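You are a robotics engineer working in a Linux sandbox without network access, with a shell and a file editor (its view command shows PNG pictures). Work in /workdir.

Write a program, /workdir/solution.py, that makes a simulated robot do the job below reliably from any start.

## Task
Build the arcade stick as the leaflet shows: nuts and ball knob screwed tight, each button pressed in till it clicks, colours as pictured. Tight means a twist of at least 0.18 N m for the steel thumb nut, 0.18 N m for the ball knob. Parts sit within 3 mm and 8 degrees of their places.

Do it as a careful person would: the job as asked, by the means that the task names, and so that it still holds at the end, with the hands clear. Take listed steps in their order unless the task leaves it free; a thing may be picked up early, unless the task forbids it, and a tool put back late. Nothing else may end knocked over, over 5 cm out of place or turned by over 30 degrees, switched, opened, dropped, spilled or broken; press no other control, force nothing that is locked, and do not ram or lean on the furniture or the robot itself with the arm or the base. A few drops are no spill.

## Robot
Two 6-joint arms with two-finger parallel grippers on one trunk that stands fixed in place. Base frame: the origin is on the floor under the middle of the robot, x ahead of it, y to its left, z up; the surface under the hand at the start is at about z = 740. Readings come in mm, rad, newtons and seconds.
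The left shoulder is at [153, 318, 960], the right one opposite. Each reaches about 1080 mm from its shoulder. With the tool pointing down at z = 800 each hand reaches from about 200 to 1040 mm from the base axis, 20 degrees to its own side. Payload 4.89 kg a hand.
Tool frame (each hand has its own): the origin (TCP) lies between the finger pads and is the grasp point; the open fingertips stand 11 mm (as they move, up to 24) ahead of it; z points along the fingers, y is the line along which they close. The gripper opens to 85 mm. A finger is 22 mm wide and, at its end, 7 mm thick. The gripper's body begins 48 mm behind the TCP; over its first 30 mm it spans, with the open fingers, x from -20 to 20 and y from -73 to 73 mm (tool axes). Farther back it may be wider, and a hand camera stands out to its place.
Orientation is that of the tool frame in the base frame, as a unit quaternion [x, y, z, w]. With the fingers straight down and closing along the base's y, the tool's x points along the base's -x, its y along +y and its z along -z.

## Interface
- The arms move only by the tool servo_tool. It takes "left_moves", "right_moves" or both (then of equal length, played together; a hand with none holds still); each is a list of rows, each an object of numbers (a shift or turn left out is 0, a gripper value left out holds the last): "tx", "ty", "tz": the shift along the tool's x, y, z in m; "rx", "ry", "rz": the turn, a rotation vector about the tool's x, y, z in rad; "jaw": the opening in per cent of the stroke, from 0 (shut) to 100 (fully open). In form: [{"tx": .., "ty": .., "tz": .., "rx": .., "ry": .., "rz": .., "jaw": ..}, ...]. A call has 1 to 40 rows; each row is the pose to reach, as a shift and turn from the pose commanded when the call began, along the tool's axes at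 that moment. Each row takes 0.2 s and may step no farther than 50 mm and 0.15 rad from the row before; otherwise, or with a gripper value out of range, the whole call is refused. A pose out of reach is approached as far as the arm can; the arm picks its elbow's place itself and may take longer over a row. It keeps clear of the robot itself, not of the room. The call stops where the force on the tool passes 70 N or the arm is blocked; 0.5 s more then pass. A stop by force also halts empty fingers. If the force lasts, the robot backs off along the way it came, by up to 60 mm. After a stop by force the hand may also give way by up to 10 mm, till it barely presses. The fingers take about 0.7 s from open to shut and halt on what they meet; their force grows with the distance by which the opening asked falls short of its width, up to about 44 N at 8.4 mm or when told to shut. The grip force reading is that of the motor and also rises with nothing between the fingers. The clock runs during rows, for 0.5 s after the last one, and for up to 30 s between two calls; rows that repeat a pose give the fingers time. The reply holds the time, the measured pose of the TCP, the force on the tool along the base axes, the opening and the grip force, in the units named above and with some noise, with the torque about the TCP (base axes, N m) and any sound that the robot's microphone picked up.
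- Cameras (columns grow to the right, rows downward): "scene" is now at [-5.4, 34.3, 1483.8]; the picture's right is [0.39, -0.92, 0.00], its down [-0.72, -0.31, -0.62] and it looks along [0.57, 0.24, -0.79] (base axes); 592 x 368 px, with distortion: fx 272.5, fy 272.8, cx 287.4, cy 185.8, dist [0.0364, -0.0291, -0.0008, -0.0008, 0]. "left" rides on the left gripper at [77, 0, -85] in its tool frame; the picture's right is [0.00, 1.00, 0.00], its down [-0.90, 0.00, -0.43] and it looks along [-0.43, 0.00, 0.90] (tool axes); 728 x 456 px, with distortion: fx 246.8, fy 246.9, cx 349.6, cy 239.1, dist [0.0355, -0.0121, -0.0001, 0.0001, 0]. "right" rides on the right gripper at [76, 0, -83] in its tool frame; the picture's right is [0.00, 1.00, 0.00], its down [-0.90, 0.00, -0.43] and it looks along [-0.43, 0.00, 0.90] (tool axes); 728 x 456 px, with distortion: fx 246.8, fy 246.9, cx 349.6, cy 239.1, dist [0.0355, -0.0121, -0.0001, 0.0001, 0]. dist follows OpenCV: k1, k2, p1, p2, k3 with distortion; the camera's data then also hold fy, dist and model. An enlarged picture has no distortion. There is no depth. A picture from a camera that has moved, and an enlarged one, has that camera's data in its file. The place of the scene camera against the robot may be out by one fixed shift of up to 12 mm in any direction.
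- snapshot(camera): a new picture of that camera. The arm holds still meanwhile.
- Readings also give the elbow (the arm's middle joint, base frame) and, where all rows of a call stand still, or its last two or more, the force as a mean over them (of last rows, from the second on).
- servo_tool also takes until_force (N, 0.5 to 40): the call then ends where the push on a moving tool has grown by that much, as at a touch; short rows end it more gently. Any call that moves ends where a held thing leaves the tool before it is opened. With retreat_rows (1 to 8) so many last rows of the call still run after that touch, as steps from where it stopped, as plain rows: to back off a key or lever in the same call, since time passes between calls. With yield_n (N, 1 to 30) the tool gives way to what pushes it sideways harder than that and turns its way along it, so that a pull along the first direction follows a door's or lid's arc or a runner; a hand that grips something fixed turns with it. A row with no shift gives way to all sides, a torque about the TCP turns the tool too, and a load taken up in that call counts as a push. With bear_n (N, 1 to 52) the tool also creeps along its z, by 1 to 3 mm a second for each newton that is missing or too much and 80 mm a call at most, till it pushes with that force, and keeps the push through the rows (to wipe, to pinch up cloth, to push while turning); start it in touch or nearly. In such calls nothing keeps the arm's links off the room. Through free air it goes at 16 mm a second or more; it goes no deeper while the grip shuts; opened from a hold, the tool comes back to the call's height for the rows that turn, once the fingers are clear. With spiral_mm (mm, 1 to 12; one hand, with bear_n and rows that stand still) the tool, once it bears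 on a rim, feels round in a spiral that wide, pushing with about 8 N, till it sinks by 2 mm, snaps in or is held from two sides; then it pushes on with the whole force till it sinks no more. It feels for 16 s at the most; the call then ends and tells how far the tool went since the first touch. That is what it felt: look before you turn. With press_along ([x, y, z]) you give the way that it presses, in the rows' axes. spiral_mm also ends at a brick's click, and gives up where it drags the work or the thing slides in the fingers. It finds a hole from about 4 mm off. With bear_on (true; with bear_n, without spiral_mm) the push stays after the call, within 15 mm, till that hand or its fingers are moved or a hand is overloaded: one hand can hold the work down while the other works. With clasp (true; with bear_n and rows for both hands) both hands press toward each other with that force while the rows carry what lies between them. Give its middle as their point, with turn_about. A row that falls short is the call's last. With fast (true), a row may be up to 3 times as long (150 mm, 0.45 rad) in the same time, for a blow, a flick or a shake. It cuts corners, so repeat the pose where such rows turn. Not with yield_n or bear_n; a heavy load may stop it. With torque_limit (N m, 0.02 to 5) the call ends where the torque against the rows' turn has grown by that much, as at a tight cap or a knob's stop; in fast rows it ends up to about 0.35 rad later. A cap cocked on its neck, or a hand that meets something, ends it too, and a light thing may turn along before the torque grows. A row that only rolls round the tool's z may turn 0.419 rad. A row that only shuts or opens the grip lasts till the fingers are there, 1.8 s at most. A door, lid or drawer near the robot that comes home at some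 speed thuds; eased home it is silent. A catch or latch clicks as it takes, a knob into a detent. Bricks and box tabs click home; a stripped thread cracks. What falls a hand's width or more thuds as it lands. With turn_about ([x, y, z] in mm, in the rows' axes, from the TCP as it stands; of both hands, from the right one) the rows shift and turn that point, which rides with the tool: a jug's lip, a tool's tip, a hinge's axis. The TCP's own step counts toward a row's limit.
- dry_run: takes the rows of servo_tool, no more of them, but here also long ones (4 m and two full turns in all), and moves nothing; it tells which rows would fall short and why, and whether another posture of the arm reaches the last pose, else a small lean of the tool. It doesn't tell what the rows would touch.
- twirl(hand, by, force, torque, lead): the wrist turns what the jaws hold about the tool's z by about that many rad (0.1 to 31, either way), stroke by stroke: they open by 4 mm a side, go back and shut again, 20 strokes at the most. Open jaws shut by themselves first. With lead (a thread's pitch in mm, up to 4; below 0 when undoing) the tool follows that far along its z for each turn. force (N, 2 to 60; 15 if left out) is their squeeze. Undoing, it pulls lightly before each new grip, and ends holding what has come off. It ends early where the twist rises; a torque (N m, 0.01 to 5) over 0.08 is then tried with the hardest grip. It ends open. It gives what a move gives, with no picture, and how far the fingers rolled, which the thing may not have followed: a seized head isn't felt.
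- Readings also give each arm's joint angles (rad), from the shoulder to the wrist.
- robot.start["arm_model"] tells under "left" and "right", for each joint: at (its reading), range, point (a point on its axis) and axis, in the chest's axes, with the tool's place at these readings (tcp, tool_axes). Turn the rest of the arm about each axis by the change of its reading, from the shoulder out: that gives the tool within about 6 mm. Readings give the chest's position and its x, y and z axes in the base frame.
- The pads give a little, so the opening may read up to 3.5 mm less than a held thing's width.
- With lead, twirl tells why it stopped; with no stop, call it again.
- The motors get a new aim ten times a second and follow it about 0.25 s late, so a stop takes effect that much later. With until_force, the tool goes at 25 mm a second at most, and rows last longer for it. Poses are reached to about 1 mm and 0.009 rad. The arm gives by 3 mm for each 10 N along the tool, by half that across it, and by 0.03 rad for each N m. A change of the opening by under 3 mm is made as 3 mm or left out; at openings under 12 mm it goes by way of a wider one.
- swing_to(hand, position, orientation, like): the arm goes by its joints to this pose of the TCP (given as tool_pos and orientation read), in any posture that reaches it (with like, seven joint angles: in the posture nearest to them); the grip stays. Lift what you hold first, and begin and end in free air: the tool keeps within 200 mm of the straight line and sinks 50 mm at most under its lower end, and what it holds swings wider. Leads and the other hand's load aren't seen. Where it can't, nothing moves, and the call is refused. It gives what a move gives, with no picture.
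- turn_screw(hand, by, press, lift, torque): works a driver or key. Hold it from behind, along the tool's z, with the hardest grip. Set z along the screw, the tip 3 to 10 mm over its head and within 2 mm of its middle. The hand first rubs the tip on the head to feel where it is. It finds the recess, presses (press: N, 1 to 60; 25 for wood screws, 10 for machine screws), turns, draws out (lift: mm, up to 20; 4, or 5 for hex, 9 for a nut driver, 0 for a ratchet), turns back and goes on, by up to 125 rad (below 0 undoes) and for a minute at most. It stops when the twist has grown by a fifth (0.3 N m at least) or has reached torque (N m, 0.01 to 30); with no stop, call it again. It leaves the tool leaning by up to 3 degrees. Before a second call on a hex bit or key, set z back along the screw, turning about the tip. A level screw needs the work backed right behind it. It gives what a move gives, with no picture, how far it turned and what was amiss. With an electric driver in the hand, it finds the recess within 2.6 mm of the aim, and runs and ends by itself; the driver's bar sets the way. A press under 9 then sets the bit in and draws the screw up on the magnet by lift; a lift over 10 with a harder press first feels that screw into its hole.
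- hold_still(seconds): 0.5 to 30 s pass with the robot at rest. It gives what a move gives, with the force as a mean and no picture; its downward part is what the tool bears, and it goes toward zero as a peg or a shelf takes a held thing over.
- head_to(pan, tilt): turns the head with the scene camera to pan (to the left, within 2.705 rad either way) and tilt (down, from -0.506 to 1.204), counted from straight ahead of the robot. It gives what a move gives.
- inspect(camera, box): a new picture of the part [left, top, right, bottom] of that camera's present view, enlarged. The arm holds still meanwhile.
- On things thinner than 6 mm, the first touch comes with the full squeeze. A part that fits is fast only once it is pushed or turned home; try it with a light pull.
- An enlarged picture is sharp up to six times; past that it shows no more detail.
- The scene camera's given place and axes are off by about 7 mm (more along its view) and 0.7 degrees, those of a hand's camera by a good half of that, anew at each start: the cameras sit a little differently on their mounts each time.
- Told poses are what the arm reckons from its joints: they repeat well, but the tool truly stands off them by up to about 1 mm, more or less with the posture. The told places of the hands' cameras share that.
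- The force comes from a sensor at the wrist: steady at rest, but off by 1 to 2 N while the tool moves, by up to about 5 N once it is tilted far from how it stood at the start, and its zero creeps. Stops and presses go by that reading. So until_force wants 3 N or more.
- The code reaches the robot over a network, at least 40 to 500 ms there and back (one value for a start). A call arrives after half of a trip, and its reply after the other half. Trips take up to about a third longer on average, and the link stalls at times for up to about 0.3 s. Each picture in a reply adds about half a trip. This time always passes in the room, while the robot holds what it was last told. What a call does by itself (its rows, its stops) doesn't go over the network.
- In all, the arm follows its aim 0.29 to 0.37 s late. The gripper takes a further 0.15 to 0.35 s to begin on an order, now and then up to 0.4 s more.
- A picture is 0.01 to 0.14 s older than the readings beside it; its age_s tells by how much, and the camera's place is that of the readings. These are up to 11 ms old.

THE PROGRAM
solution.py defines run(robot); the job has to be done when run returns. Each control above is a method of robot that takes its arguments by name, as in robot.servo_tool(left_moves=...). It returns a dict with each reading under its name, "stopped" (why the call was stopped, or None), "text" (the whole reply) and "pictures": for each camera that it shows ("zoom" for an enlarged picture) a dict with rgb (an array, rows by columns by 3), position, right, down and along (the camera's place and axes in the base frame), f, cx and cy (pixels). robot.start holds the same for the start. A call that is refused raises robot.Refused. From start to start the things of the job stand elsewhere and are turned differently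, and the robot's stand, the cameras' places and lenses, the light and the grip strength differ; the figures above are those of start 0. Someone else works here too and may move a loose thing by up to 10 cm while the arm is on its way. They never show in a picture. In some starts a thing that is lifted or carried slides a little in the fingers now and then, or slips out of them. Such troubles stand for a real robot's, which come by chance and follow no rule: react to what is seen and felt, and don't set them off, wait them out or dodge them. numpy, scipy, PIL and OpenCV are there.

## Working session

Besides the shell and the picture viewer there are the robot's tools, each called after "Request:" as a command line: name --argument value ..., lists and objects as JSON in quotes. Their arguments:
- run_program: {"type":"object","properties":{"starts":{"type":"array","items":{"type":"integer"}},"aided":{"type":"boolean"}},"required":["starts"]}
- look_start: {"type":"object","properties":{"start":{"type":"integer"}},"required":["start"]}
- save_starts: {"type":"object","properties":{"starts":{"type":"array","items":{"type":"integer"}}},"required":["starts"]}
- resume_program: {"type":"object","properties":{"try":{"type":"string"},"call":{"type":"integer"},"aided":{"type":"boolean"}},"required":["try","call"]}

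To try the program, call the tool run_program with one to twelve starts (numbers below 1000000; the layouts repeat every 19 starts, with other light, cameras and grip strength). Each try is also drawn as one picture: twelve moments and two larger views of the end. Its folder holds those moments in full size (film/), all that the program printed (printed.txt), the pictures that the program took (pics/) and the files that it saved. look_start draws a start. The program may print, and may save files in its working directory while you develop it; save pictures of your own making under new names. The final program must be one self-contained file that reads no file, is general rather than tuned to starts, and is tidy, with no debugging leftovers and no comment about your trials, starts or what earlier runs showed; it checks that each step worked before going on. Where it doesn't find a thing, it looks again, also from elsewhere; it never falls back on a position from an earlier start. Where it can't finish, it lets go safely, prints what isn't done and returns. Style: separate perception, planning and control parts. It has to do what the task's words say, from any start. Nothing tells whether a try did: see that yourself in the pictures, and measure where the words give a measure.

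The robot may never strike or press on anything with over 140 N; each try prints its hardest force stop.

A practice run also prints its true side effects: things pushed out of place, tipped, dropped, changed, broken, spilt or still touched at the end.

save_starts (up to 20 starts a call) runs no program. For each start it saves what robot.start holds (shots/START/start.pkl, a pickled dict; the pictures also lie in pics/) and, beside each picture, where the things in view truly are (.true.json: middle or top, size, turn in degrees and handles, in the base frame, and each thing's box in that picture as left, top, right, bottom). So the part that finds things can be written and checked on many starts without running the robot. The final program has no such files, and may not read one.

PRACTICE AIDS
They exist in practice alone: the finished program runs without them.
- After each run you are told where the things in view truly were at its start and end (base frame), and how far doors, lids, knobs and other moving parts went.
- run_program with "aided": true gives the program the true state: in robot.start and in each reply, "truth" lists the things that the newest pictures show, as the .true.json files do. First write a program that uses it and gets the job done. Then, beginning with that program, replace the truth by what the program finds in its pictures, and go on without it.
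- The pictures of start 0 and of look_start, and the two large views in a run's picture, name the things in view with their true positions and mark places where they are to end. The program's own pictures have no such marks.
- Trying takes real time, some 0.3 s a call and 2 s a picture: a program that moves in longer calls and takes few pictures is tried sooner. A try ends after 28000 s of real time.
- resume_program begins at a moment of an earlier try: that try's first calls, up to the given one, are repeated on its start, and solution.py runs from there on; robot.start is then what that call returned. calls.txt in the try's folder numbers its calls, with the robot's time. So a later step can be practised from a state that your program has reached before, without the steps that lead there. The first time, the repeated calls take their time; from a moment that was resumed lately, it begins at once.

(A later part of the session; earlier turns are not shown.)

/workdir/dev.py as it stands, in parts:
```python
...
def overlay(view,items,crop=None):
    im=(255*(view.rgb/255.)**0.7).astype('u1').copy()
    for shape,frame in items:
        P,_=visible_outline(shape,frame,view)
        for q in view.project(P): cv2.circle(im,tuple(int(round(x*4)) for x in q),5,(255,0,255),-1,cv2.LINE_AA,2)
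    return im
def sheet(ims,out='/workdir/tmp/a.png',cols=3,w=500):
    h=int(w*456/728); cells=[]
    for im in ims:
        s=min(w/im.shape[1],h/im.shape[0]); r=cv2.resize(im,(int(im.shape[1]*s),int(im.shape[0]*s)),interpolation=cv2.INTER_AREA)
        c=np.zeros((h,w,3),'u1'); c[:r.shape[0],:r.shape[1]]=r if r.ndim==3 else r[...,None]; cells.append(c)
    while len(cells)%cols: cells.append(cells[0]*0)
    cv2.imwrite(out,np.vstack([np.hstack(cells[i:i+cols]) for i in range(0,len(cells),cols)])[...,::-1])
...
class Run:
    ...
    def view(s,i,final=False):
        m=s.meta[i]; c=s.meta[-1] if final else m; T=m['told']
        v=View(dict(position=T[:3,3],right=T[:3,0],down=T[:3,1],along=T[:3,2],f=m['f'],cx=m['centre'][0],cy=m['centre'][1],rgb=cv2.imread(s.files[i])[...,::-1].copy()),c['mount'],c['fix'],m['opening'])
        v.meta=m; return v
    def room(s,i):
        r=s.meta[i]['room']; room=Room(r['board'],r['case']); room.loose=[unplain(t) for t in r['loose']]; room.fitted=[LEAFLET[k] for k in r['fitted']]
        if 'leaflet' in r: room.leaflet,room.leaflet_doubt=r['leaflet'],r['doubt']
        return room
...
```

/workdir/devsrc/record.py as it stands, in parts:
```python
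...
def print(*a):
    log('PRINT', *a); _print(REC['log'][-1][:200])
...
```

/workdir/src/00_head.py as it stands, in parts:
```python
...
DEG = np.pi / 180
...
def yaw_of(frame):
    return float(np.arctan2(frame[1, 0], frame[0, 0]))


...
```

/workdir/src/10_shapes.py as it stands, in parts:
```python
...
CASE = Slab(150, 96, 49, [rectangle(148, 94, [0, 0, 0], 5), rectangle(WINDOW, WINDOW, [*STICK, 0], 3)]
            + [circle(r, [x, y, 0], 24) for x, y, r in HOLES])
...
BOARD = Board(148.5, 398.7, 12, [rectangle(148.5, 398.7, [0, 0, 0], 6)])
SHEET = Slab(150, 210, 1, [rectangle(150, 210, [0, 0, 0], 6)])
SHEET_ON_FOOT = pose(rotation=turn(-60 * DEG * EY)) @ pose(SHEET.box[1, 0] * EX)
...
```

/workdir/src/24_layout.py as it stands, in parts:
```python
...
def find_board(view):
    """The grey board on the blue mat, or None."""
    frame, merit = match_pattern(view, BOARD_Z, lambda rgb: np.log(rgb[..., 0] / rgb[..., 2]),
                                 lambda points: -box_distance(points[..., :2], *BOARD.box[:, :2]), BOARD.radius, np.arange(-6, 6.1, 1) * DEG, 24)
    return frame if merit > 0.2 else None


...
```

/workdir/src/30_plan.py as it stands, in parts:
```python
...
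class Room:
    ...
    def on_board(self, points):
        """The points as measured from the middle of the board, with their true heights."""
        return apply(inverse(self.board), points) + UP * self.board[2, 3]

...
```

```bash
cd /workdir && head -70 runs/012_start9/log.txt | cut -c1-260
```

```text
[74 s c35 p16] survey ((-200 -500) (200 480))  -> None lever0 thumb5 shaft5 dust 0 ball 0 white0 blue 0 red b0 yello2 green0 somet0 cpu 23.4
[74 s c35 p16] ===== 0 lever unit
[80 s c37 p17] examine (<thumb nut [554.1 718.3 759.3] t0 s0.67 tr0.00> [-0.  0.  1.])  -> (. (<thumb nut [551.3 712.7 759.3] t0 s0.55 tr0.56>))  cpu 1.4
[83 s c39 p18] examine (<shaft sleeve [605.  787.8 760.4] t95 s0.64 tr0.00> [-0.  0.  1.])  -> (. (<thumb nut [555.5 716.5 759.3] t0 s0.56 tr0.57>))  cpu 1.3
[87 s c41 p19] examine (<shaft sleeve [319.5 663.8 761.2] t81 s0.61 tr0.00> [-0.  0.  1.])  -> (. (<shaft sleeve [273.6 625.1 748.3] t85 s0.77 tr0.73> <shaft sleeve [251.7 566.7 748.7] t96 s0.55 tr0.52>))  cpu 3.5
[92 s c43 p20] examine (<shaft sleeve [273.6 625.1 748.3] t85 s0.77 tr0.00> [-0.  0.  1.])  -> (. (<something [263.  502.1 756. ] t0 s0.00 tr0.00>))  cpu 1.5
[94 s c45 p21] examine (<something [263.  502.1 756. ] t0 s0.00 tr0.00> [-0.  0.  1.])  -> (. ())  cpu 2.4
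[99 s c47 p22] examine (<shaft sleeve [227.1 526.2 747.7] t88 s0.60 tr0.00> [-0.  0.  1.])  -> (. (<shaft sleeve [180.6 449.5 747.4] t89 s0.63 tr0.61> <shaft sleeve [141.2 575.2 749.4] t99 s0.62 tr0.50> <something [167.1 412.6 756. ] t0 s0.00 tr0.00>))  cpu 2.
[105 s c51 p22] examine (<something [167.1 412.6 756. ] t0 s0.00 tr0.00> [-0.  0.  1.]) RAISED Trouble('the hand did not get where it was sent')
[106 s c53 p23] examine (<shaft sleeve [180.6 449.5 747.4] t89 s0.63 tr0.00> [-0.  0.  1.])  -> (. (<shaft sleeve [194.  487.4 747.8] t95 s0.48 tr0.46>))  cpu 1.8
[110 s c55 p24] examine (<shaft sleeve [194.  487.4 747.8] t95 s0.48 tr0.00> [-0.  0.  1.])  -> (. (<shaft sleeve [172.4 394.7 747.7] t86 s0.54 tr0.51> <something [168.1 340.5 756. ] t0 s0.00 tr0.00> <something [184.6 359.  756. ] t0 s0.00 tr0.00>))  cpu 3.0
[117 s c59 p24] examine (<something [184.6 359.  756. ] t0 s0.00 tr0.00> [-0.  0.  1.]) RAISED Trouble('the hand did not get where it was sent')
[120 s c63 p24] examine (<something [168.1 340.5 756. ] t0 s0.00 tr0.00> [-0.  0.  1.]) RAISED Trouble('the hand did not get where it was sent')
[121 s c65 p25] examine (<shaft sleeve [172.4 394.7 747.7] t86 s0.54 tr0.00> [-0.  0.  1.])  -> (. (<shaft sleeve [179.8 359.7 747.4] t89 s0.65 tr0.61> <thumb nut [157.7 236.5 753. ] t98 s0.65 tr0.48> <shaft sleeve [179.7 414.7 747.4] t90 s0.58 tr0.55> <shaft 
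[126 s c67 p26] examine (<shaft sleeve [179.7 414.7 747.4] t90 s0.58 tr0.00> [-0.  0.  1.])  -> (. ())  
[128 s c69 p27] examine (<thumb nut [337.6 412.  764.5] t94 s0.52 tr0.00> [-0.  0.  1.])  -> (. ())  cpu 2.2
[132 s c71 p28] examine (<thumb nut [337.3 512.3 764.5] t94 s0.52 tr0.00> [-0.  0.  1.])  -> (. (<shaft sleeve [286.8 510.6 747.4] t93 s0.71 tr0.67>))  cpu 2.6
[136 s c73 p29] examine (<shaft sleeve [286.8 510.6 747.4] t93 s0.71 tr0.00> [-0.  0.  1.])  -> (. (<shaft sleeve [228.  452.4 747.5] t89 s0.54 tr0.53> <something [208.8 396.9 756. ] t0 s0.00 tr0.00>))  cpu 3.0
[140 s c75 p30] examine (<something [208.8 396.9 756. ] t0 s0.00 tr0.00> [-0.  0.  1.])  -> (. (<shaft sleeve [172.5 366.1 747.5] t92 s0.54 tr0.51> <something [189.  332.4 756. ] t0 s0.00 tr0.00>))  cpu 2.4
[144 s c77 p31] examine (<something [189.  332.4 756. ] t0 s0.00 tr0.00> [-0.  0.  1.])  -> (. (<white button [178.7 314.1 753.6] t79 s0.47 tr0.44> <shaft sleeve [179.6 344.3 747.6] t89 s0.64 tr0.60>))  cpu 2.3
[147 s c79 p32] examine (<shaft sleeve [172.5 366.1 747.5] t92 s0.54 tr0.00> [-0.  0.  1.])  -> (. (<thumb nut [175.6 317.5 752.6] t96 s0.47 tr0.45> <shaft sleeve [171.6 273.8 748.1] t96 s0.50 tr0.47> <shaft sleeve [206.9 228.6 747.4] t90 s0.57 tr0.53>))  cpu 
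[152 s c81 p33] examine (<shaft sleeve [206.9 228.6 747.4] t90 s0.57 tr0.00> [-0.  0.  1.])  -> (. (<thumb nut [165.9 186.8 752.3] t88 s0.64 tr0.60> <shaft sleeve [197.6 143.9 747.2] t90 s0.57 tr0.53>))  cpu 2.2
[156 s c83 p34] examine (<thumb nut [165.9 186.8 752.3] t88 s0.64 tr0.00> [-0.  0.  1.])  -> (. ())  
[158 s c85 p35] examine (<shaft sleeve [197.6 143.9 747.2] t90 s0.57 tr0.00> [-0.  0.  1.])  -> (. (<thumb nut [170.7 175.9 752.3] t87 s0.67 tr0.64> <thumb nut [170.8  68.  752.2] t88 s0.63 tr0.59> <thumb nut [167.2 218.6 752.3] t89 s0.64 tr0.62> <thumb nut [1
[161 s c87 p36] examine (<thumb nut [167.2 218.6 752.3] t89 s0.64 tr0.00> [-0.  0.  1.])  -> (. ())  
[162 s c89 p37] examine (<thumb nut [170.5 256.  752.3] t87 s0.66 tr0.00> [-0.  0.  1.])  -> (. ())  
[163 s c91 p38] examine (<thumb nut [157.7 236.5 753. ] t98 s0.65 tr0.00> [-0.  0.  1.])  -> (. ())  
[165 s c93 p39] examine (<thumb nut [175.6 317.5 752.6] t96 s0.47 tr0.00> [-0.  0.  1.])  -> (. (<thumb nut [172.9 474.2 752.5] t94 s0.55 tr0.52>))  
[169 s c97 p39] examine (<thumb nut [172.9 474.2 752.5] t94 s0.55 tr0.52> [-0.  0.  1.]) RAISED Trouble('the hand did not get where it was sent')
[172 s c99 p40] examine (<thumb nut [337.3 540.4 764.5] t94 s0.50 tr0.00> [-0.  0.  1.])  -> (. (<shaft sleeve [194.8 587.  747.5] t92 s0.49 tr0.47>))  cpu 2.1
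[176 s c101 p41] examine (<shaft sleeve [194.8 587.  747.5] t92 s0.49 tr0.00> [-0.  0.  1.])  -> (. (<shaft sleeve [156.9 537.2 747.6] t92 s0.66 tr0.63>))  cpu 1.1
[178 s c103 p42] examine (<shaft sleeve [156.9 537.2 747.6] t92 s0.66 tr0.00> [-0.  0.  1.])  -> (. (<shaft sleeve [192.1 534.9 747.4] t89 s0.64 tr0.60>))  cpu 1.6
[182 s c105 p43] examine (<shaft sleeve [192.1 534.9 747.4] t89 s0.64 tr0.00> [-0.  0.  1.])  -> (. (<shaft sleeve [170.9 455.4 753.6] t59 s0.51 tr0.41> <shaft sleeve [ 98.5 579.6 747.6] t88 s0.64 tr0.46> <shaft sleeve [170.4 511.5 747.4] t87 s0.56 tr0.54>))  
[186 s c107 p44] examine (<shaft sleeve [170.4 511.5 747.4] t87 s0.56 tr0.00> [-0.  0.  1.])  -> (. (<thumb nut [169.4 400.5 752.2] t88 s0.47 tr0.46> <shaft sleeve [173.1 448.6 747.2] t90 s0.51 tr0.48> <shaft sleeve [102.1 587.6 747.3] t89 s0.56 tr0.48>))  cpu
[189 s c109 p45] examine (<shaft sleeve [102.1 587.6 747.3] t89 s0.56 tr0.00> [-0.  0.  1.])  -> (. (<thumb nut [145.5 560.6 752.3] t86 s0.63 tr0.59>))  
[192 s c111 p46] examine (<thumb nut [145.5 560.6 752.3] t86 s0.63 tr0.00> [-0.  0.  1.])  -> (. (<thumb nut [131.4 564.7 752.1] t90 s0.56 tr0.53>))  cpu 1.5
[197 s c113 p47] examine (<thumb nut [555.5 716.5 759.3] t0 s0.56 tr0.00> [-0.4  0.   0.9])  -> (. (<thumb nut [544.9 711.3 759.3] t0 s0.64 tr0.66>))  cpu 1.4
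[202 s c115 p48] examine (<thumb nut [131.4 564.7 752.1] t90 s0.56 tr0.00> [-0.4  0.   0.9])  -> (. ())  cpu 2.4
[202 s c115 p48] examine (<shaft sleeve [179.6 344.3 747.6] t89 s0.64 tr0.60> [-0.4  0.   0.9]) RAISED Trouble('there is no clear path for the hand')
[208 s c119 p48] examine (<thumb nut [169.4 400.5 752.2] t88 s0.47 tr0.46> [-0.4  0.   0.9]) RAISED Trouble('the hand did not get where it was sent')
[208 s c119 p48] examine (<thumb nut [170.7 175.9 752.3] t87 s0.67 tr0.64> [-0.4  0.   0.9]) RAISED Trouble('there is no clear path for the hand')
[212 s c123 p48] examine (<shaft sleeve [179.7 414.7 747.4] t90 s0.58 tr0.00> [-0.4  0.   0.9]) RAISED Trouble('the hand did not get where it was sent')
[215 s c127 p48] examine (<shaft sleeve [172.5 366.1 747.5] t92 s0.54 tr0.00> [-0.4  0.   0.9]) RAISED Trouble('the hand did not get where it was sent')
[219 s c131 p48] examine (<thumb nut [337.6 412.  764.5] t94 s0.52 tr0.00> [-0.4  0.   0.9]) RAISED Trouble('the hand did not get where it was sent')
[219 s c131 p48] examine (<thumb nut [170.5 256.  752.3] t87 s0.66 tr0.00> [-0.4  0.   0.9]) RAISED Trouble('there is no clear path for the hand')
[222 s c135 p48] examine (<shaft sleeve [605.  787.8 760.4] t95 s0.64 tr0.00> [-0.4  0.   0.9]) RAISED Trouble('the hand did not get where it was sent')
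[493 s c433 p55] survey ((-200 -500) (200 480) [-0.  -0.3  0.9])  -> None lever0 thumb5 shaft9 dust 0 ball 0 white0 blue 0 red b0 yello2 green0 somet0 cpu 13.7
[498 s c435 p56] examine (<thumb nut [552.4 708.8 759.3] t0 s0.62 tr0.00> [-0.  -0.3  0.9])  -> (. (<thumb nut [552.1 707.7 759.3] t0 s0.56 tr0.57>))  cpu 1.6
[502 s c437 p57] examine (<shaft sleeve [228.3 536.8 747.5] t88 s0.62 tr0.00> [-0.  -0.3  0.9])  -> (. (<shaft sleeve [209.8 453.2 747.8] t87 s0.60 tr0.56> <shaft sleeve [176.2 434.8 752.6] t69 s0.57 tr0.44> <something [196.4 400.  756. ] t0 s0.00 tr0.00> <som
[506 s c439 p58] examine (<something [177.1 507.3 756. ] t0 s0.00 tr0.00> [-0.  -0.3  0.9])  -> (. (<shaft sleeve [190.8 473.  747.3] t88 s0.56 tr0.52>))  cpu 1.6
[511 s c441 p59] examine (<something [196.4 400.  756. ] t0 s0.00 tr0.00> [-0.  -0.3  0.9])  -> (. ())  cpu 1.3
[518 s c443 p60] examine (<something [157.6 599.7 756. ] t0 s0.00 tr0.00> [-0.  -0.3  0.9])  -> (. (<thumb nut [166.7 467.4 752.2] t89 s0.66 tr0.65> <thumb nut [169.9 540.7 752.3] t88 s0.68 tr0.65>))  cpu 1.5
[521 s c445 p61] examine (<thumb nut [169.9 540.7 752.3] t88 s0.68 tr0.00> [-0.  -0.3  0.9])  -> (. (<shaft sleeve [148.8 549.1 747.5] t88 s0.66 tr0.62>))  
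[528 s c447 p62] examine (<thumb nut [166.7 467.4 752.2] t89 s0.66 tr0.00> [-0.  -0.3  0.9])  -> (. (<shaft sleeve [175.2 357.5 747.2] t90 s0.53 tr0.51> <thumb nut [172.2 317.8 752.4] t83 s0.75 tr0.58>))  cpu 1.6
[532 s c449 p63] examine (<shaft sleeve [179.6 344.3 747.6] t89 s0.64 tr0.00> [-0.  -0.3  0.9])  -> (. ())  
[534 s c451 p64] examine (<thumb nut [170.7 175.9 752.3] t87 s0.67 tr0.00> [-0.  -0.3  0.9])  -> (. ())  
[536 s c453 p65] examine (<thumb nut [172.2 317.8 752.4] t83 s0.75 tr0.00> [-0.  -0.3  0.9])  -> (. (<thumb nut [172.5 271.6 752. ] t93 s0.63 tr0.59> <thumb nut [172.1 426.9 752.4] t93 s0.54 tr0.51>))  cpu 1.2
[538 s c455 p66] examine (<thumb nut [172.5 271.6 752. ] t93 s0.63 tr0.00> [-0.  -0.3  0.9])  -> (. ())  
[540 s c457 p67] examine (<thumb nut [172.1 426.9 752.4] t93 s0.54 tr0.00> [-0.  -0.3  0.9])  -> (. (<shaft sleeve [180.4 474.2 747.8] t87 s0.69 tr0.64>))  cpu 1.9
[544 s c459 p68] examine (<shaft sleeve [180.4 474.2 747.8] t87 s0.69 tr0.00> [-0.  -0.3  0.9])  -> (. ())  cpu 1.9
[548 s c461 p69] examine (<shaft sleeve [148.8 549.1 747.5] t88 s0.66 tr0.00> [-0.  -0.3  0.9])  -> (. (<shaft sleeve [197.1 430.2 748.1] t94 s0.50 tr0.50>))  
[551 s c463 p70] examine (<shaft sleeve [197.1 430.2 748.1] t94 s0.50 tr0.00> [-0.  -0.3  0.9])  -> (. (<shaft sleeve [185.6 352.3 747.5] t92 s0.53 tr0.51> <something [196.  315.6 756. ] t0 s0.00 tr0.00>))  cpu 2.0
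[556 s c465 p71] examine (<something [196.  315.6 756. ] t0 s0.00 tr0.00> [-0.  -0.3  0.9])  -> (. (<shaft sleeve [170.7 256.6 747.3] t90 s0.50 tr0.47> <shaft sleeve [170.9 303.2 753. ] t64 s0.45 tr0.35> <shaft sleeve [170.7 419.4 754. ] t54 s0.46 tr0.35>))  c
[558 s c467 p72] examine (<shaft sleeve [170.7 256.6 747.3] t90 s0.50 tr0.00> [-0.  -0.3  0.9])  -> (. (<thumb nut [174.3 204.8 752.3] t86 s0.59 tr0.55> <shaft sleeve [181.4 381.8 748.3] t95 s0.51 tr0.48>))  cpu 2.2
[562 s c469 p73] examine (<thumb nut [174.3 204.8 752.3] t86 s0.59 tr0.00> [-0.  -0.3  0.9])  -> (. ())  cpu 1.6
[565 s c471 p74] examine (<shaft sleeve [181.4 381.8 748.3] t95 s0.51 tr0.00> [-0.  -0.3  0.9])  -> (. (<shaft sleeve [179.7 467.  747.9] t93 s0.63 tr0.58>))  cpu 1.7
[570 s c473 p75] examine (<shaft sleeve [329.6 670.6 759.5] t91 s0.46 tr0.00> [-0.  -0.3  0.9])  -> (. (<white button [331.3 573.3 765. ] t83 s0.48 tr0.49>))  cpu 1.7
[574 s c475 p76] examine (<white button [331.3 573.3 765. ] t83 s0.48 tr0.00> [-0.  -0.3  0.9])  -> (. (<lever unit [337.8 579.5 782.3] t94 s0.60 tr0.57> <thumb nut [235.9 595.  753.7] t122 s0.62 tr0.47> <shaft sleeve [301.2 493.  747.1] t90 s0.65 tr0.64> <sha
[574 s c475 p76] locate (lever unit)  -> (<lever unit [337.8 579.5 782.3] t94 s0.60 tr0.57> .)  cpu 107.1
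[574 s c475 p76] pick ([363.9 559.1 901.5] <lever unit [337.8 579.5 782.3] t94 s0.60 tr0.57> <place lever unit -92.00 -5.00>)  -> <grip w9.8 o26 lean45 c2.5 put0>  
```

```bash
cd /workdir && cat > tmp/v1.py <<'E'
exec(open('/workdir/dev.py').read())
ims=[]
for s in (8,9):
    r=Run(f'012_start{s}'); room=r.room(12); print(s,room.board[:3,3],yaw_of(room.board)/DEG,room.case[:3,3],room.leaflet[:3,3],room.leaflet_doubt)
    v=r.view(0,True); b=find_board(v); print(b[:3,3])
    ims.append(overlay(v,[(BOARD,room.board),(CASE,room.case)]))
    ims.append(overlay(r.view(7,True),[(BOARD,room.board),(SHEET,room.leaflet@SHEET_ON_FOOT)]))
fs=sorted(glob.glob('/workdir/runs/012_start6/pics/*_zoom.png'),key=lambda f:int(f.split('/')[-1].split('_')[0]))
ims+= [cv2.imread(fs[i])[...,::-1].copy() for i in (0,7)]
sheet(ims,cols=2,w=720)
for s in (0,1,2,3,5,7,10,11,12):
    r=Run(f'012_start{s}'); room=r.room(12); w=[t for t in r.meta[0]['truth'] or [] if 'washer' in str(t)]
    print(s,room.board[:3,3],round(yaw_of(room.board)/DEG,2),room.on_board(room.leaflet[:3,3]),room.leaflet_doubt)
E
python3 tmp/v1.py
```

```text
8 [529.61 502.93 752.  ] 0.3223637767539575 [761.34 344.63 800.79] [701.61 503.9  744.49] [ 25. 100.]
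[784. 348. 752.]
9 [473.89 547.47 752.  ] -0.9173974027312892 [710.49 393.74 799.42] [645.86 544.71 744.51] [ 25. 100.]
[464. 520. 752.]
0 [625.89 392.32 752.  ] 0.04 [180.31   9.33 744.5 ] [2. 2.]
1 [690.2  341.43 751.99] -0.03 [171.59  -7.52 744.49] [2. 2.]
2 [639.91 389.94 751.98] -0.18 [165.17   4.49 744.48] [2. 2.]
3 [688.58 392.32 751.99] -0.32 [164.33  -2.41 744.48] [2. 2.]
5 [589.74 294.95 751.99] 0.05 [167.74 -23.54 744.49] [2. 2.]
7 [641.08 395.69 751.98] 0.39 [166.99 -29.12 744.49] [2. 2.]
10 [787.79 445.83 752.  ] 0.43 [179.46  33.58 744.49] [2. 2.]
11 [691.05 445.14 751.96] 0.08 [169.     4.65 744.47] [2. 2.]
12 [790.37 344.75 752.  ] -0.07 [176.86  14.17 744.5 ] [2. 2.]
```

View /workdir/tmp/a.png

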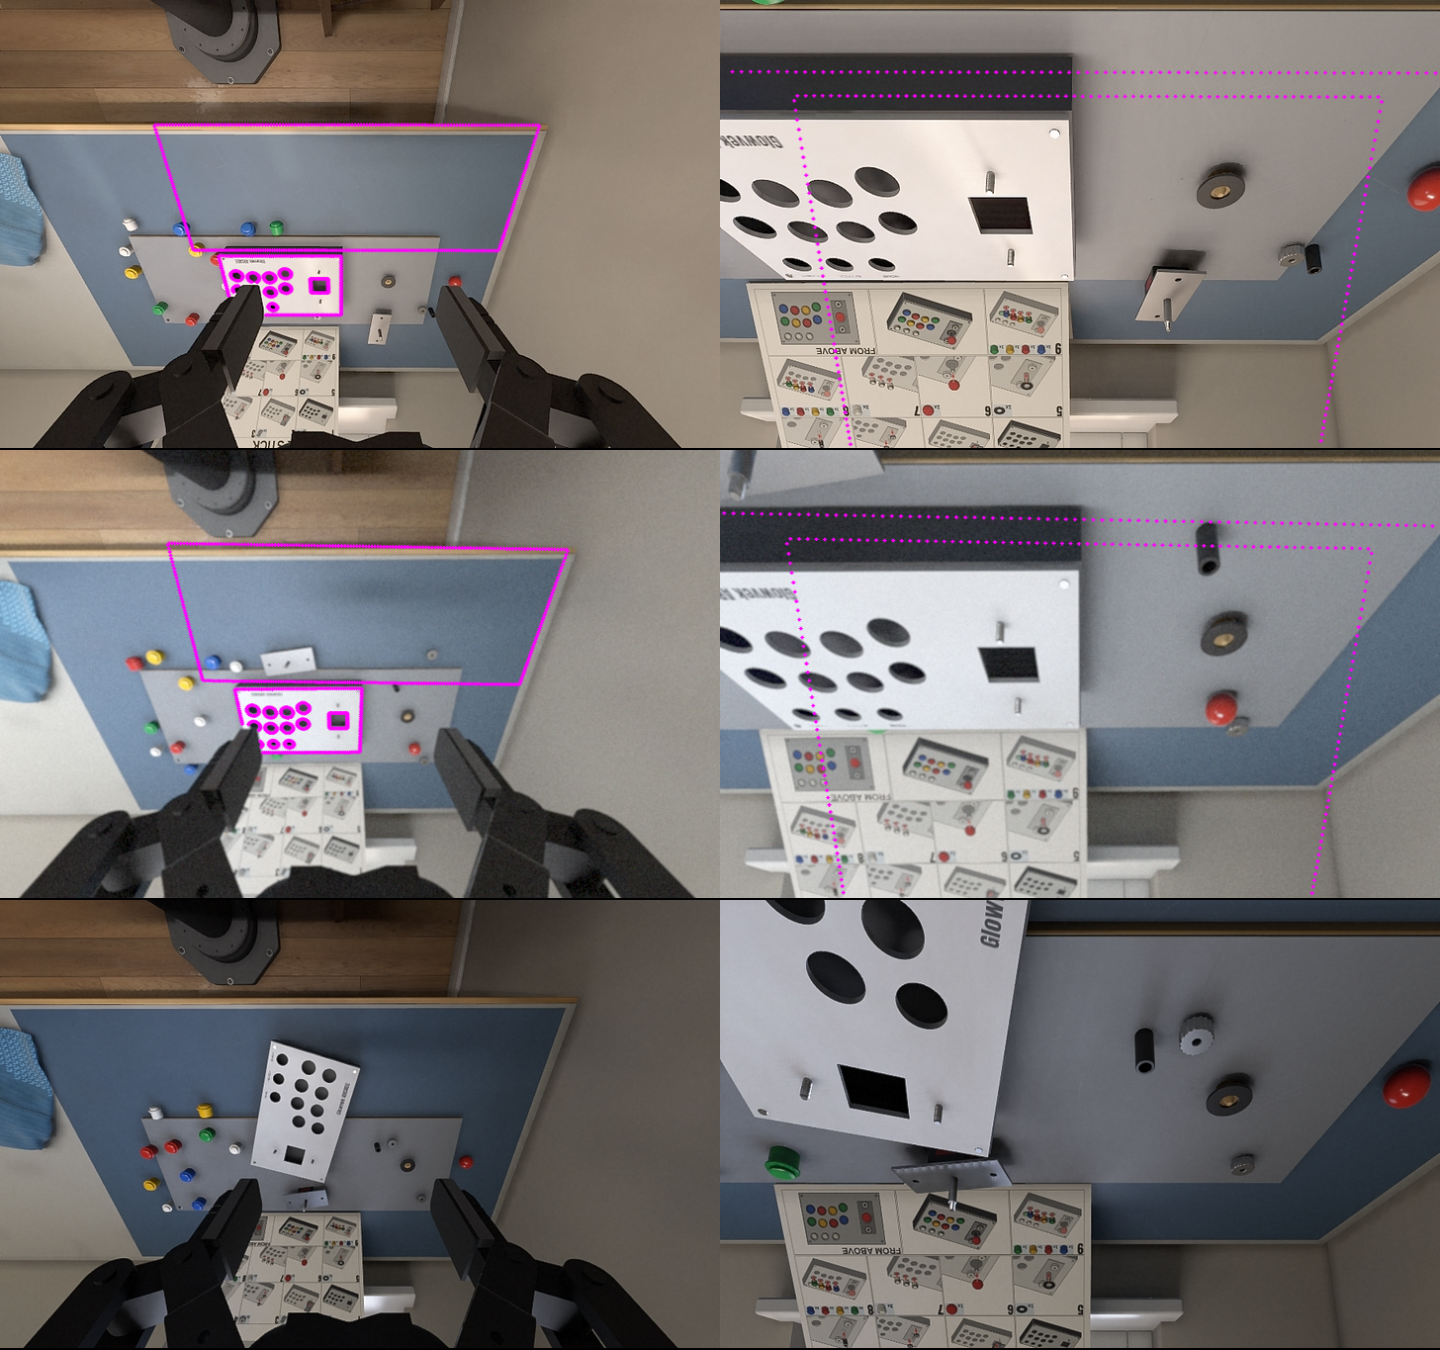

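```bash
cd /workdir && for s in 3 10; do echo "#### $s"; grep -n "=====" runs/012_start$s/log.txt | tail -3; done; sed -n '/===== 1 thumb/,$p' runs/012_start3/log.txt | cut -c1-250 | head -50
```

```text
#### 3
2:[69 s c32 p15] ===== 0 lever unit
15:[107 s c50 p19] ===== 1 thumb nut
72:    def add(self, place): REC['tag'] = '%d %s' % (LEAFLET.index(place), place.kind.name); log('=====', REC['tag']); _add(self, place); dump()
#### 10
15:[105 s c55 p21] ===== 1 thumb nut
35:[300 s c82 p25] ===== 2 thumb nut
96:    def add(self, place): REC['tag'] = '%d %s' % (LEAFLET.index(place), place.kind.name); log('=====', REC['tag']); _add(self, place); dump()
[107 s c50 p19] ===== 1 thumb nut
[110 s c52 p20] examine (<thumb nut [522.6 701.5 748.4] t7 s0.79 tr0.00> [-0.  0.  1.])  -> (. (<shaft sleeve [526.1 603.1 754.6] t0 s0.85 tr0.86> <thumb nut [524.2 701.8 747.3] t0 s0.81 tr0.81>))  
[110 s c52 p20] locate (thumb nut)  -> (<thumb nut [524.2 701.8 747.3] t0 s0.81 tr0.81> .)  
[110 s c52 p20] pick ([477.6 707.2 883.4] <thumb nut [524.2 701.8 747.3] t0 s0.81 tr0.81> <place thumb nut -92.00 -51.00>)  -> <grip w25.5 o42 lean0 c0.1 putNone>  
[113 s c54 p21] second_look (<thumb nut [524.2 701.8 747.3] t0 s0.81 tr0.81> .)  -> <thumb nut [524.3 701.9 747.2] t0 s0.69 tr0.81>  
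[113 s c54 p21] pick ([524.5 701.8 818.7] <thumb nut [524.3 701.9 747.2] t0 s0.69 tr0.81> <place thumb nut -92.00 -51.00>)  -> <grip w25.5 o42 lean0 c0.0 putNone>  
[119 s c56 p21] feel ([524.3 701.9 768.8] 5)  -> 0.22 at [524.5 701.9 768.8] F[-0.5  0.6  0.2] w41.6 q2.35   
[122 s c57 p21] set_opening (20.50)  -> None at [524.6 701.9 768.9] F[-0.5  0.7  0. ] w26.0 q2.35   
[123 s c58 p21]     stopped in row 2 (left hand): the held thing left the tool; the commanded pose is now the measured one
[123 s c58 p21] PRINT thumb nut: stopped in row 2 (left hand): the held thing left the tool; the commanded pose is now the measured one
[124 s c59 p21] set_opening (39.50)  -> None at [524.7 702.1 846.8] F[-0.3  0.2 -0.3] w39.2 q2.35   
[124 s c59 p21] recover ()  -> None  
[127 s c61 p22] examine (<thumb nut [744.6 821.5 747.4] t0 s0.72 tr0.00> [-0.  0.  1.])  -> (. (<thumb nut [744.6 821.5 747.3] t0 s0.78 tr0.78>))  
[127 s c61 p22] locate (thumb nut)  -> (<thumb nut [744.6 821.5 747.3] t0 s0.78 tr0.78> .)  
[127 s c61 p22] pick ([697.6 822.1 880.5] <thumb nut [744.6 821.5 747.3] t0 s0.78 tr0.78> <place thumb nut -92.00 -51.00>)  -> <grip w25.5 o42 lean0 c0.1 putNone>  
[131 s c63 p23] second_look (<thumb nut [744.6 821.5 747.3] t0 s0.78 tr0.78> .)  -> <thumb nut [744.5 821.5 747.3] t0 s0.77 tr0.78>  
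[131 s c63 p23] pick ([744.2 820.7 819. ] <thumb nut [744.5 821.5 747.3] t0 s0.77 tr0.78> <place thumb nut -92.00 -51.00>)  -> <grip w25.5 o42 lean0 c0.0 putNone>  
[137 s c65 p23] feel ([744.5 821.5 768.8] 5)  -> 0.26 at [744.6 821.3 768.8] F[-0.3  0.8  0.3] w41.1 q1.39   
[139 s c66 p23] set_opening (20.50)  -> None at [744.6 821.3 768.9] F[-0.3  0.8  0.3] w25.5 q1.39   
[145 s c68 p23]     heard: thud
[145 s c68 p23]     stopped in row 18 (left hand): the held thing left the tool; the commanded pose is now the measured one
[145 s c68 p23] set_in (<place thumb nut -92.00 -51.00>) RAISED Trouble('stopped in row 18 (left hand): the held thing left the tool; the commanded pose is now the measured one')
[145 s c68 p23] PRINT thumb nut: stopped in row 18 (left hand): the held thing left the tool; the commanded pose is now the measured one
[147 s c69 p23] set_opening (39.50)  -> None at [629.3 599.1 906.1] F[ 0.   1.1 -0.3] w40.0 q-0.42   
[147 s c69 p23] recover ()  -> None  
[148 s c71 p24] examine (<thumb nut [629.8 599.1 759.4] t0 s0.00 tr0.00> [-0.  0.  1.])  -> (. (<thumb nut [631.7 574.6 759.3] t180 s0.78 tr0.68> <ball knob [616.9 543.3 766.6] t0 s0.90 tr0.92> <dust washer [670.  668.1 765.3] t0 s0.87 tr0.87>))  
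[148 s c71 p24] locate (thumb nut)  -> (<thumb nut [631.7 574.6 759.3] t180 s0.78 tr0.68> .)  
[148 s c71 p24] pick ([675.7 604.2 892.3] <thumb nut [631.7 574.6 759.3] t180 s0.78 tr0.68> <place thumb nut -92.00 -51.00>)  -> <grip w25.5 o42 lean45 c4.5 put90>  cpu 3.3
[157 s c73 p25] second_look (<thumb nut [631.7 574.6 759.3] t180 s0.78 tr0.68> .)  -> <thumb nut [632.  575.2 759.1] t180 s0.74 tr0.68>  
[157 s c73 p25] pick ([626.9 624.6 811.8] <thumb nut [632.  575.2 759.1] t180 s0.74 tr0.68> <place thumb nut -92.00 -51.00>) RAISED Trouble('the thumb nut lies where the fingers cannot take it')
[157 s c73 p25] PRINT thumb nut: the thumb nut lies where the fingers cannot take it
[157 s c73 p25] recover ()  -> None  
[164 s c75 p26] examine (<thumb nut [629.8 599.1 759.4] t0 s0.00 tr0.00> [-0.  0.  1.])  -> (. (<thumb nut [631.7 575.  759.3] t180 s0.83 tr0.72> <ball knob [617.2 543.5 766.6] t0 s0.84 tr0.86> <shaft sleeve [526.6 603.2 754.6] t0 s0.80 tr0.81>))  cp
[164 s c75 p26] locate (thumb nut)  -> (<thumb nut [631.7 575.  759.3] t180 s0.83 tr0.72> .)  cpu 1.3
[164 s c75 p26] pick ([648.9 641.5 892.1] <thumb nut [631.7 575.  759.3] t180 s0.83 tr0.72> <place thumb nut -92.00 -51.00>)  -> <grip w25.5 o42 lean45 c4.4 put90>  cpu 2.6
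[173 s c77 p27] second_look (<thumb nut [631.7 575.  759.3] t180 s0.83 tr0.72> .)  -> <thumb nut [631.9 575.1 759. ] t180 s0.81 tr0.72>  
[173 s c77 p27] pick ([630.1 624.8 811.7] <thumb nut [631.9 575.1 759. ] t180 s0.81 tr0.72> <place thumb nut -92.00 -51.00>) RAISED Trouble('the thumb nut lies where the fingers cannot take it')
[173 s c77 p27] PRINT thumb nut: the thumb nut lies where the fingers cannot take it
[173 s c77 p27] recover ()  -> None  
[180 s c79 p28] examine (<thumb nut [629.8 599.1 759.4] t0 s0.00 tr0.00> [-0.  0.  1.])  -> (. (<thumb nut [631.7 575.  759.3] t180 s0.84 tr0.73> <ball knob [617.3 543.4 766.6] t0 s0.84 tr0.87> <shaft sleeve [526.7 603.  754.6] t0 s0.87 tr0.88>))  cp
[180 s c79 p28] locate (thumb nut)  -> (<thumb nut [631.7 575.  759.3] t180 s0.84 tr0.73> .)  cpu 1.4
[180 s c79 p28] pick ([651.5 639.9 891.4] <thumb nut [631.7 575.  759.3] t180 s0.84 tr0.73> <place thumb nut -92.00 -51.00>) RAISED Trouble('the thumb nut lies where the fingers cannot take it')
[180 s c79 p28] PRINT thumb nut: the thumb nut lies where the fingers cannot take it
[180 s c79 p28] recover ()  -> None  
[185 s c81 p29] examine (<thumb nut [629.8 599.1 759.4] t0 s0.00 tr0.00> [-0.  0.  1.])  -> (. (<thumb nut [632.  574.9 759.3] t180 s0.82 tr0.72> <ball knob [616.7 543.5 766.6] t0 s0.84 tr0.86> <shaft sleeve [526.8 603.  754.6] t0 s0.85 tr0.87>))  cp
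[185 s c81 p29] locate (thumb nut)  -> (<thumb nut [632.  574.9 759.3] t180 s0.82 tr0.72> .)  cpu 1.3
[185 s c81 p29] pick ([650.8 641.1 892.7] <thumb nut [632.  574.9 759.3] t180 s0.82 tr0.72> <place thumb nut -92.00 -51.00>) RAISED Trouble('the thumb nut lies where the fingers cannot take it')
[185 s c81 p29] PRINT thumb nut: the thumb nut lies where the fingers cannot take it
[185 s c81 p29] recover ()  -> None  
[185 s c81 p29] Traceback (most recent call last):
```

```bash
cd /workdir && sed -n '/===== 5 ball/,$p' runs/012_start11/log.txt | cut -c1-280 | head -50
```

```text
[533 s c147 p36] ===== 5 ball knob
[540 s c150 p37] examine (<ball knob [590.  898.3 757.4] t163 s0.97 tr0.00> [-0.  0.  1.])  -> (. (<ball knob [590.2 898.8 757.4] t163 s0.96 tr0.97>))  
[540 s c150 p37] locate (ball knob)  -> (<ball knob [590.2 898.8 757.4] t163 s0.96 tr0.97> .)  
[540 s c150 p37] pick ([621.1 887.7 893.8] <ball knob [590.2 898.8 757.4] t163 s0.96 tr0.97> <place ball knob -92.00 -5.00>)  -> <grip w34.6 o51 lean43 c1.3 put90>  
[544 s c152 p38] second_look (<ball knob [590.2 898.8 757.4] t163 s0.96 tr0.97> .)  -> <ball knob [590.6 898.3 756. ] t162 s0.91 tr0.97>  
[544 s c152 p38] pick ([592.  853.7 805. ] <ball knob [590.6 898.3 756. ] t162 s0.91 tr0.97> <place ball knob -92.00 -5.00>)  -> <grip w34.6 o51 lean27 c1.2 put90>  
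[549 s c154 p38] feel ([590.9 891.5 769.4] 5)  -> 0.83 at [591.6 891.9 769.5] F[ 1.6 -1.9  0.6] w50.8 q-2.39   
[551 s c155 p38] set_opening (29.60)  -> None at [591.5 891.8 769.5] F[ 1.2 -2.1  0.6] w34.0 q-2.39   
[560 s c158 p38] feel ([479.6 884.6 772.5] 4)  -> 0.56 at [479.9 884.8 772.9] F[ 1.1  0.6 -1.1] w34.0 q-1.25   
[562 s c159 p38] feel ([479.6 884.6 763.5] 3) {'step': 1.0} -> 3.94 at [479.4 884.8 767.4] F[ 0.3  0.1 -0.1] w34.0 q-1.23 stopped in row 9 (left hand): the force on the tool changed by as much as was asked; the c  
[563 s c160 p38] set_opening (48.60)  -> None at [479.4 884.8 767.4] F[ 0.3  0.1 -0.6] w48.8 q-1.23   
[565 s c161 p38] put_down (90)  -> None  
[566 s c163 p39] examine (<ball knob [490.3 885.1 757. ] t90 s0.00 tr0.00> [-0.  0.  1.])  -> (. (<ball knob [488.2 877.9 757. ] t94 s0.90 tr0.91>))  
[566 s c163 p39] locate (ball knob)  -> (<ball knob [488.2 877.9 757. ] t94 s0.90 tr0.91> .)  
[566 s c163 p39] pick ([421.8 884.4 879.7] <ball knob [488.2 877.9 757. ] t94 s0.90 tr0.91> <place ball knob -92.00 -5.00>)  -> <grip w34.6 o51 lean49 c2.2 put0>  
[570 s c165 p40] second_look (<ball knob [488.2 877.9 757. ] t94 s0.90 tr0.91> .)  -> <ball knob [489.9 878.6 755.4] t0 s0.67 tr0.91>  
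[570 s c165 p40] pick ([540.2 877.9 802.9] <ball knob [489.9 878.6 755.4] t0 s0.67 tr0.91> <place ball knob -92.00 -5.00>)  -> <grip w34.6 o51 lean0 c0.0 putNone>  
[577 s c167 p40] feel ([489.9 878.6 770.5] 5)  -> 0.39 at [489.6 878.6 770.7] F[0.2 0.5 0.8] w50.8 q-0.52   
[579 s c168 p40] set_opening (29.60)  -> None at [489.7 878.7 770.8] F[0.2 0.5 0.8] w33.7 q-0.52   
[584 s c171 p41] fit_in_fingers (<ball knob [-0.2  0.  15.4] t180 s0.00 tr0.00> .)  -> <ball knob [ 0.7 -0.1 14.8] t169 s0.93 tr0.00>  
[584 s c172 p42] track_case (.)  -> True [661.11, 444.91, 801.22] yaw -89.90 tilt 0.22 sup 0.93 
[584 s c172 p42] measure (<place lever unit -92.00 -5.00> .)  -> [-91.7  -5.  -27.8]  
[590 s c176 p42] feel ([656.  540.  864.2] 10) {'step': 1.5} -> 12.08 at [656.1 540.4 876.3] F[-0.9  0.4  0.3] w33.7 q1.06 stopped in row 6 (left hand): the force on the tool changed by as much as was asked; the c  
[607 s c177 p42] bear (10 [-0.  0. -1.]) {'spiral_mm': 4} -> None at [657.1 540.8 872.7] F[-2.8  1.4  8.8] w33.3 q1.05  the left tool went since the first touch: [0.8, 0.7, -3.8] 
[610 s c181 p43] fit_in_fingers (<ball knob [ 0.7 -0.1 14.8] t169 s0.93 tr0.00> .)  -> <ball knob [-2.9 -0.2 14.8] t169 s0.64 tr0.00>  
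[610 s c182 p44] track_case (.)  -> True [660.9, 444.85, 801.07] yaw -89.94 tilt 0.22 sup 0.94 
[610 s c182 p44] measure (<place lever unit -92.00 -5.00> .)  -> [-91.5  -5.5 -27.8]  
[615 s c186 p44] feel ([655.3 536.3 864.8] 10) {'step': 1.5} -> 7.91 at [655.5 536.1 872.7] F[0.2 0.9 0.9] w33.3 q1.06 stopped in row 10 (left hand): the force on the tool changed by as much as was asked; the   
[633 s c187 p44] bear (10 [-0.  0. -1.]) {'spiral_mm': 4} -> None at [663.6 521.3 832.7] F[ 1.4 -0.2  8.9] w33.3 q1.09  the left tool went since the first touch: [8.1, -14.6, -40.1] 
[635 s c188 p44] set_opening (40.60)  -> None at [662.6 521.1 832.9] F[-3.7 -0.7  1.2] w40.9 q1.09   
[635 s c188 p44] set_in (<place ball knob -92.00 -5.00>)  -> <place ball knob -91.52 -5.53>  
[641 s c192 p44] twirl (31 0.30)  -> (0.00 False) at [655.8 536.7 872. ] F[-0.5  0.   0.2] w0.0 q1.15 the jaws are shut, and hold nothing fingers rolled: 0.0 strokes: 0 
[646 s c196 p44] twirl (31 0.30)  -> (0.00 False) at [655.  536.1 871.9] F[-0.2 -0.5  0.1] w0.0 q1.15 the jaws are shut, and hold nothing fingers rolled: 0.0 strokes: 0 
[651 s c200 p44] twirl (31 0.30)  -> (0.00 False) at [655.9 536.6 872.1] F[-0.5 -0.3  0.1] w0.0 q1.15 the jaws are shut, and hold nothing fingers rolled: 0.0 strokes: 0 
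[655 s c204 p44] twirl (31 0.30)  -> (0.00 False) at [655.4 536.4 871.9] F[-0.1  0.6  0.3] w0.0 q1.15 the jaws are shut, and hold nothing fingers rolled: 0.0 strokes: 0 
[660 s c208 p44] twirl (31 0.30)  -> (0.00 False) at [656.3 535.9 872.1] F[-0.7 -0.3  0.2] w0.0 q1.15 the jaws are shut, and hold nothing fingers rolled: 0.0 strokes: 0 
[665 s c212 p44] twirl (31 0.30)  -> (0.00 False) at [656.2 535.7 872.9] F[-0.3 -0.1  0.4] w0.0 q1.15 the jaws are shut, and hold nothing fingers rolled: 0.0 strokes: 0 
[665 s c212 p44] Traceback (most recent call last):
  File "solution.py", line 1878, in run
    try: _run(Spy(robot))
         ~~~~^^^^^^^^^^^^
  File "solution.py", line 1805, in run
    builder.add(place)
    ~~~~~~~~~~~^^^^^^^
  File "solution.py", line 1874, in add
    def add(self, place): REC['tag'] = '%d %s' % (LEAFLET.index(place), place.kind.name); log('=====', REC['tag']); _add(self, place); dump()
                                                                                                                    ~~~~^^^^^^^^^^^^^
  File "solution.py", line 1672, in add
    self.screw_tight(aimed)
    ~~~~~~~~~~~~~~~~^^^^^^^
```

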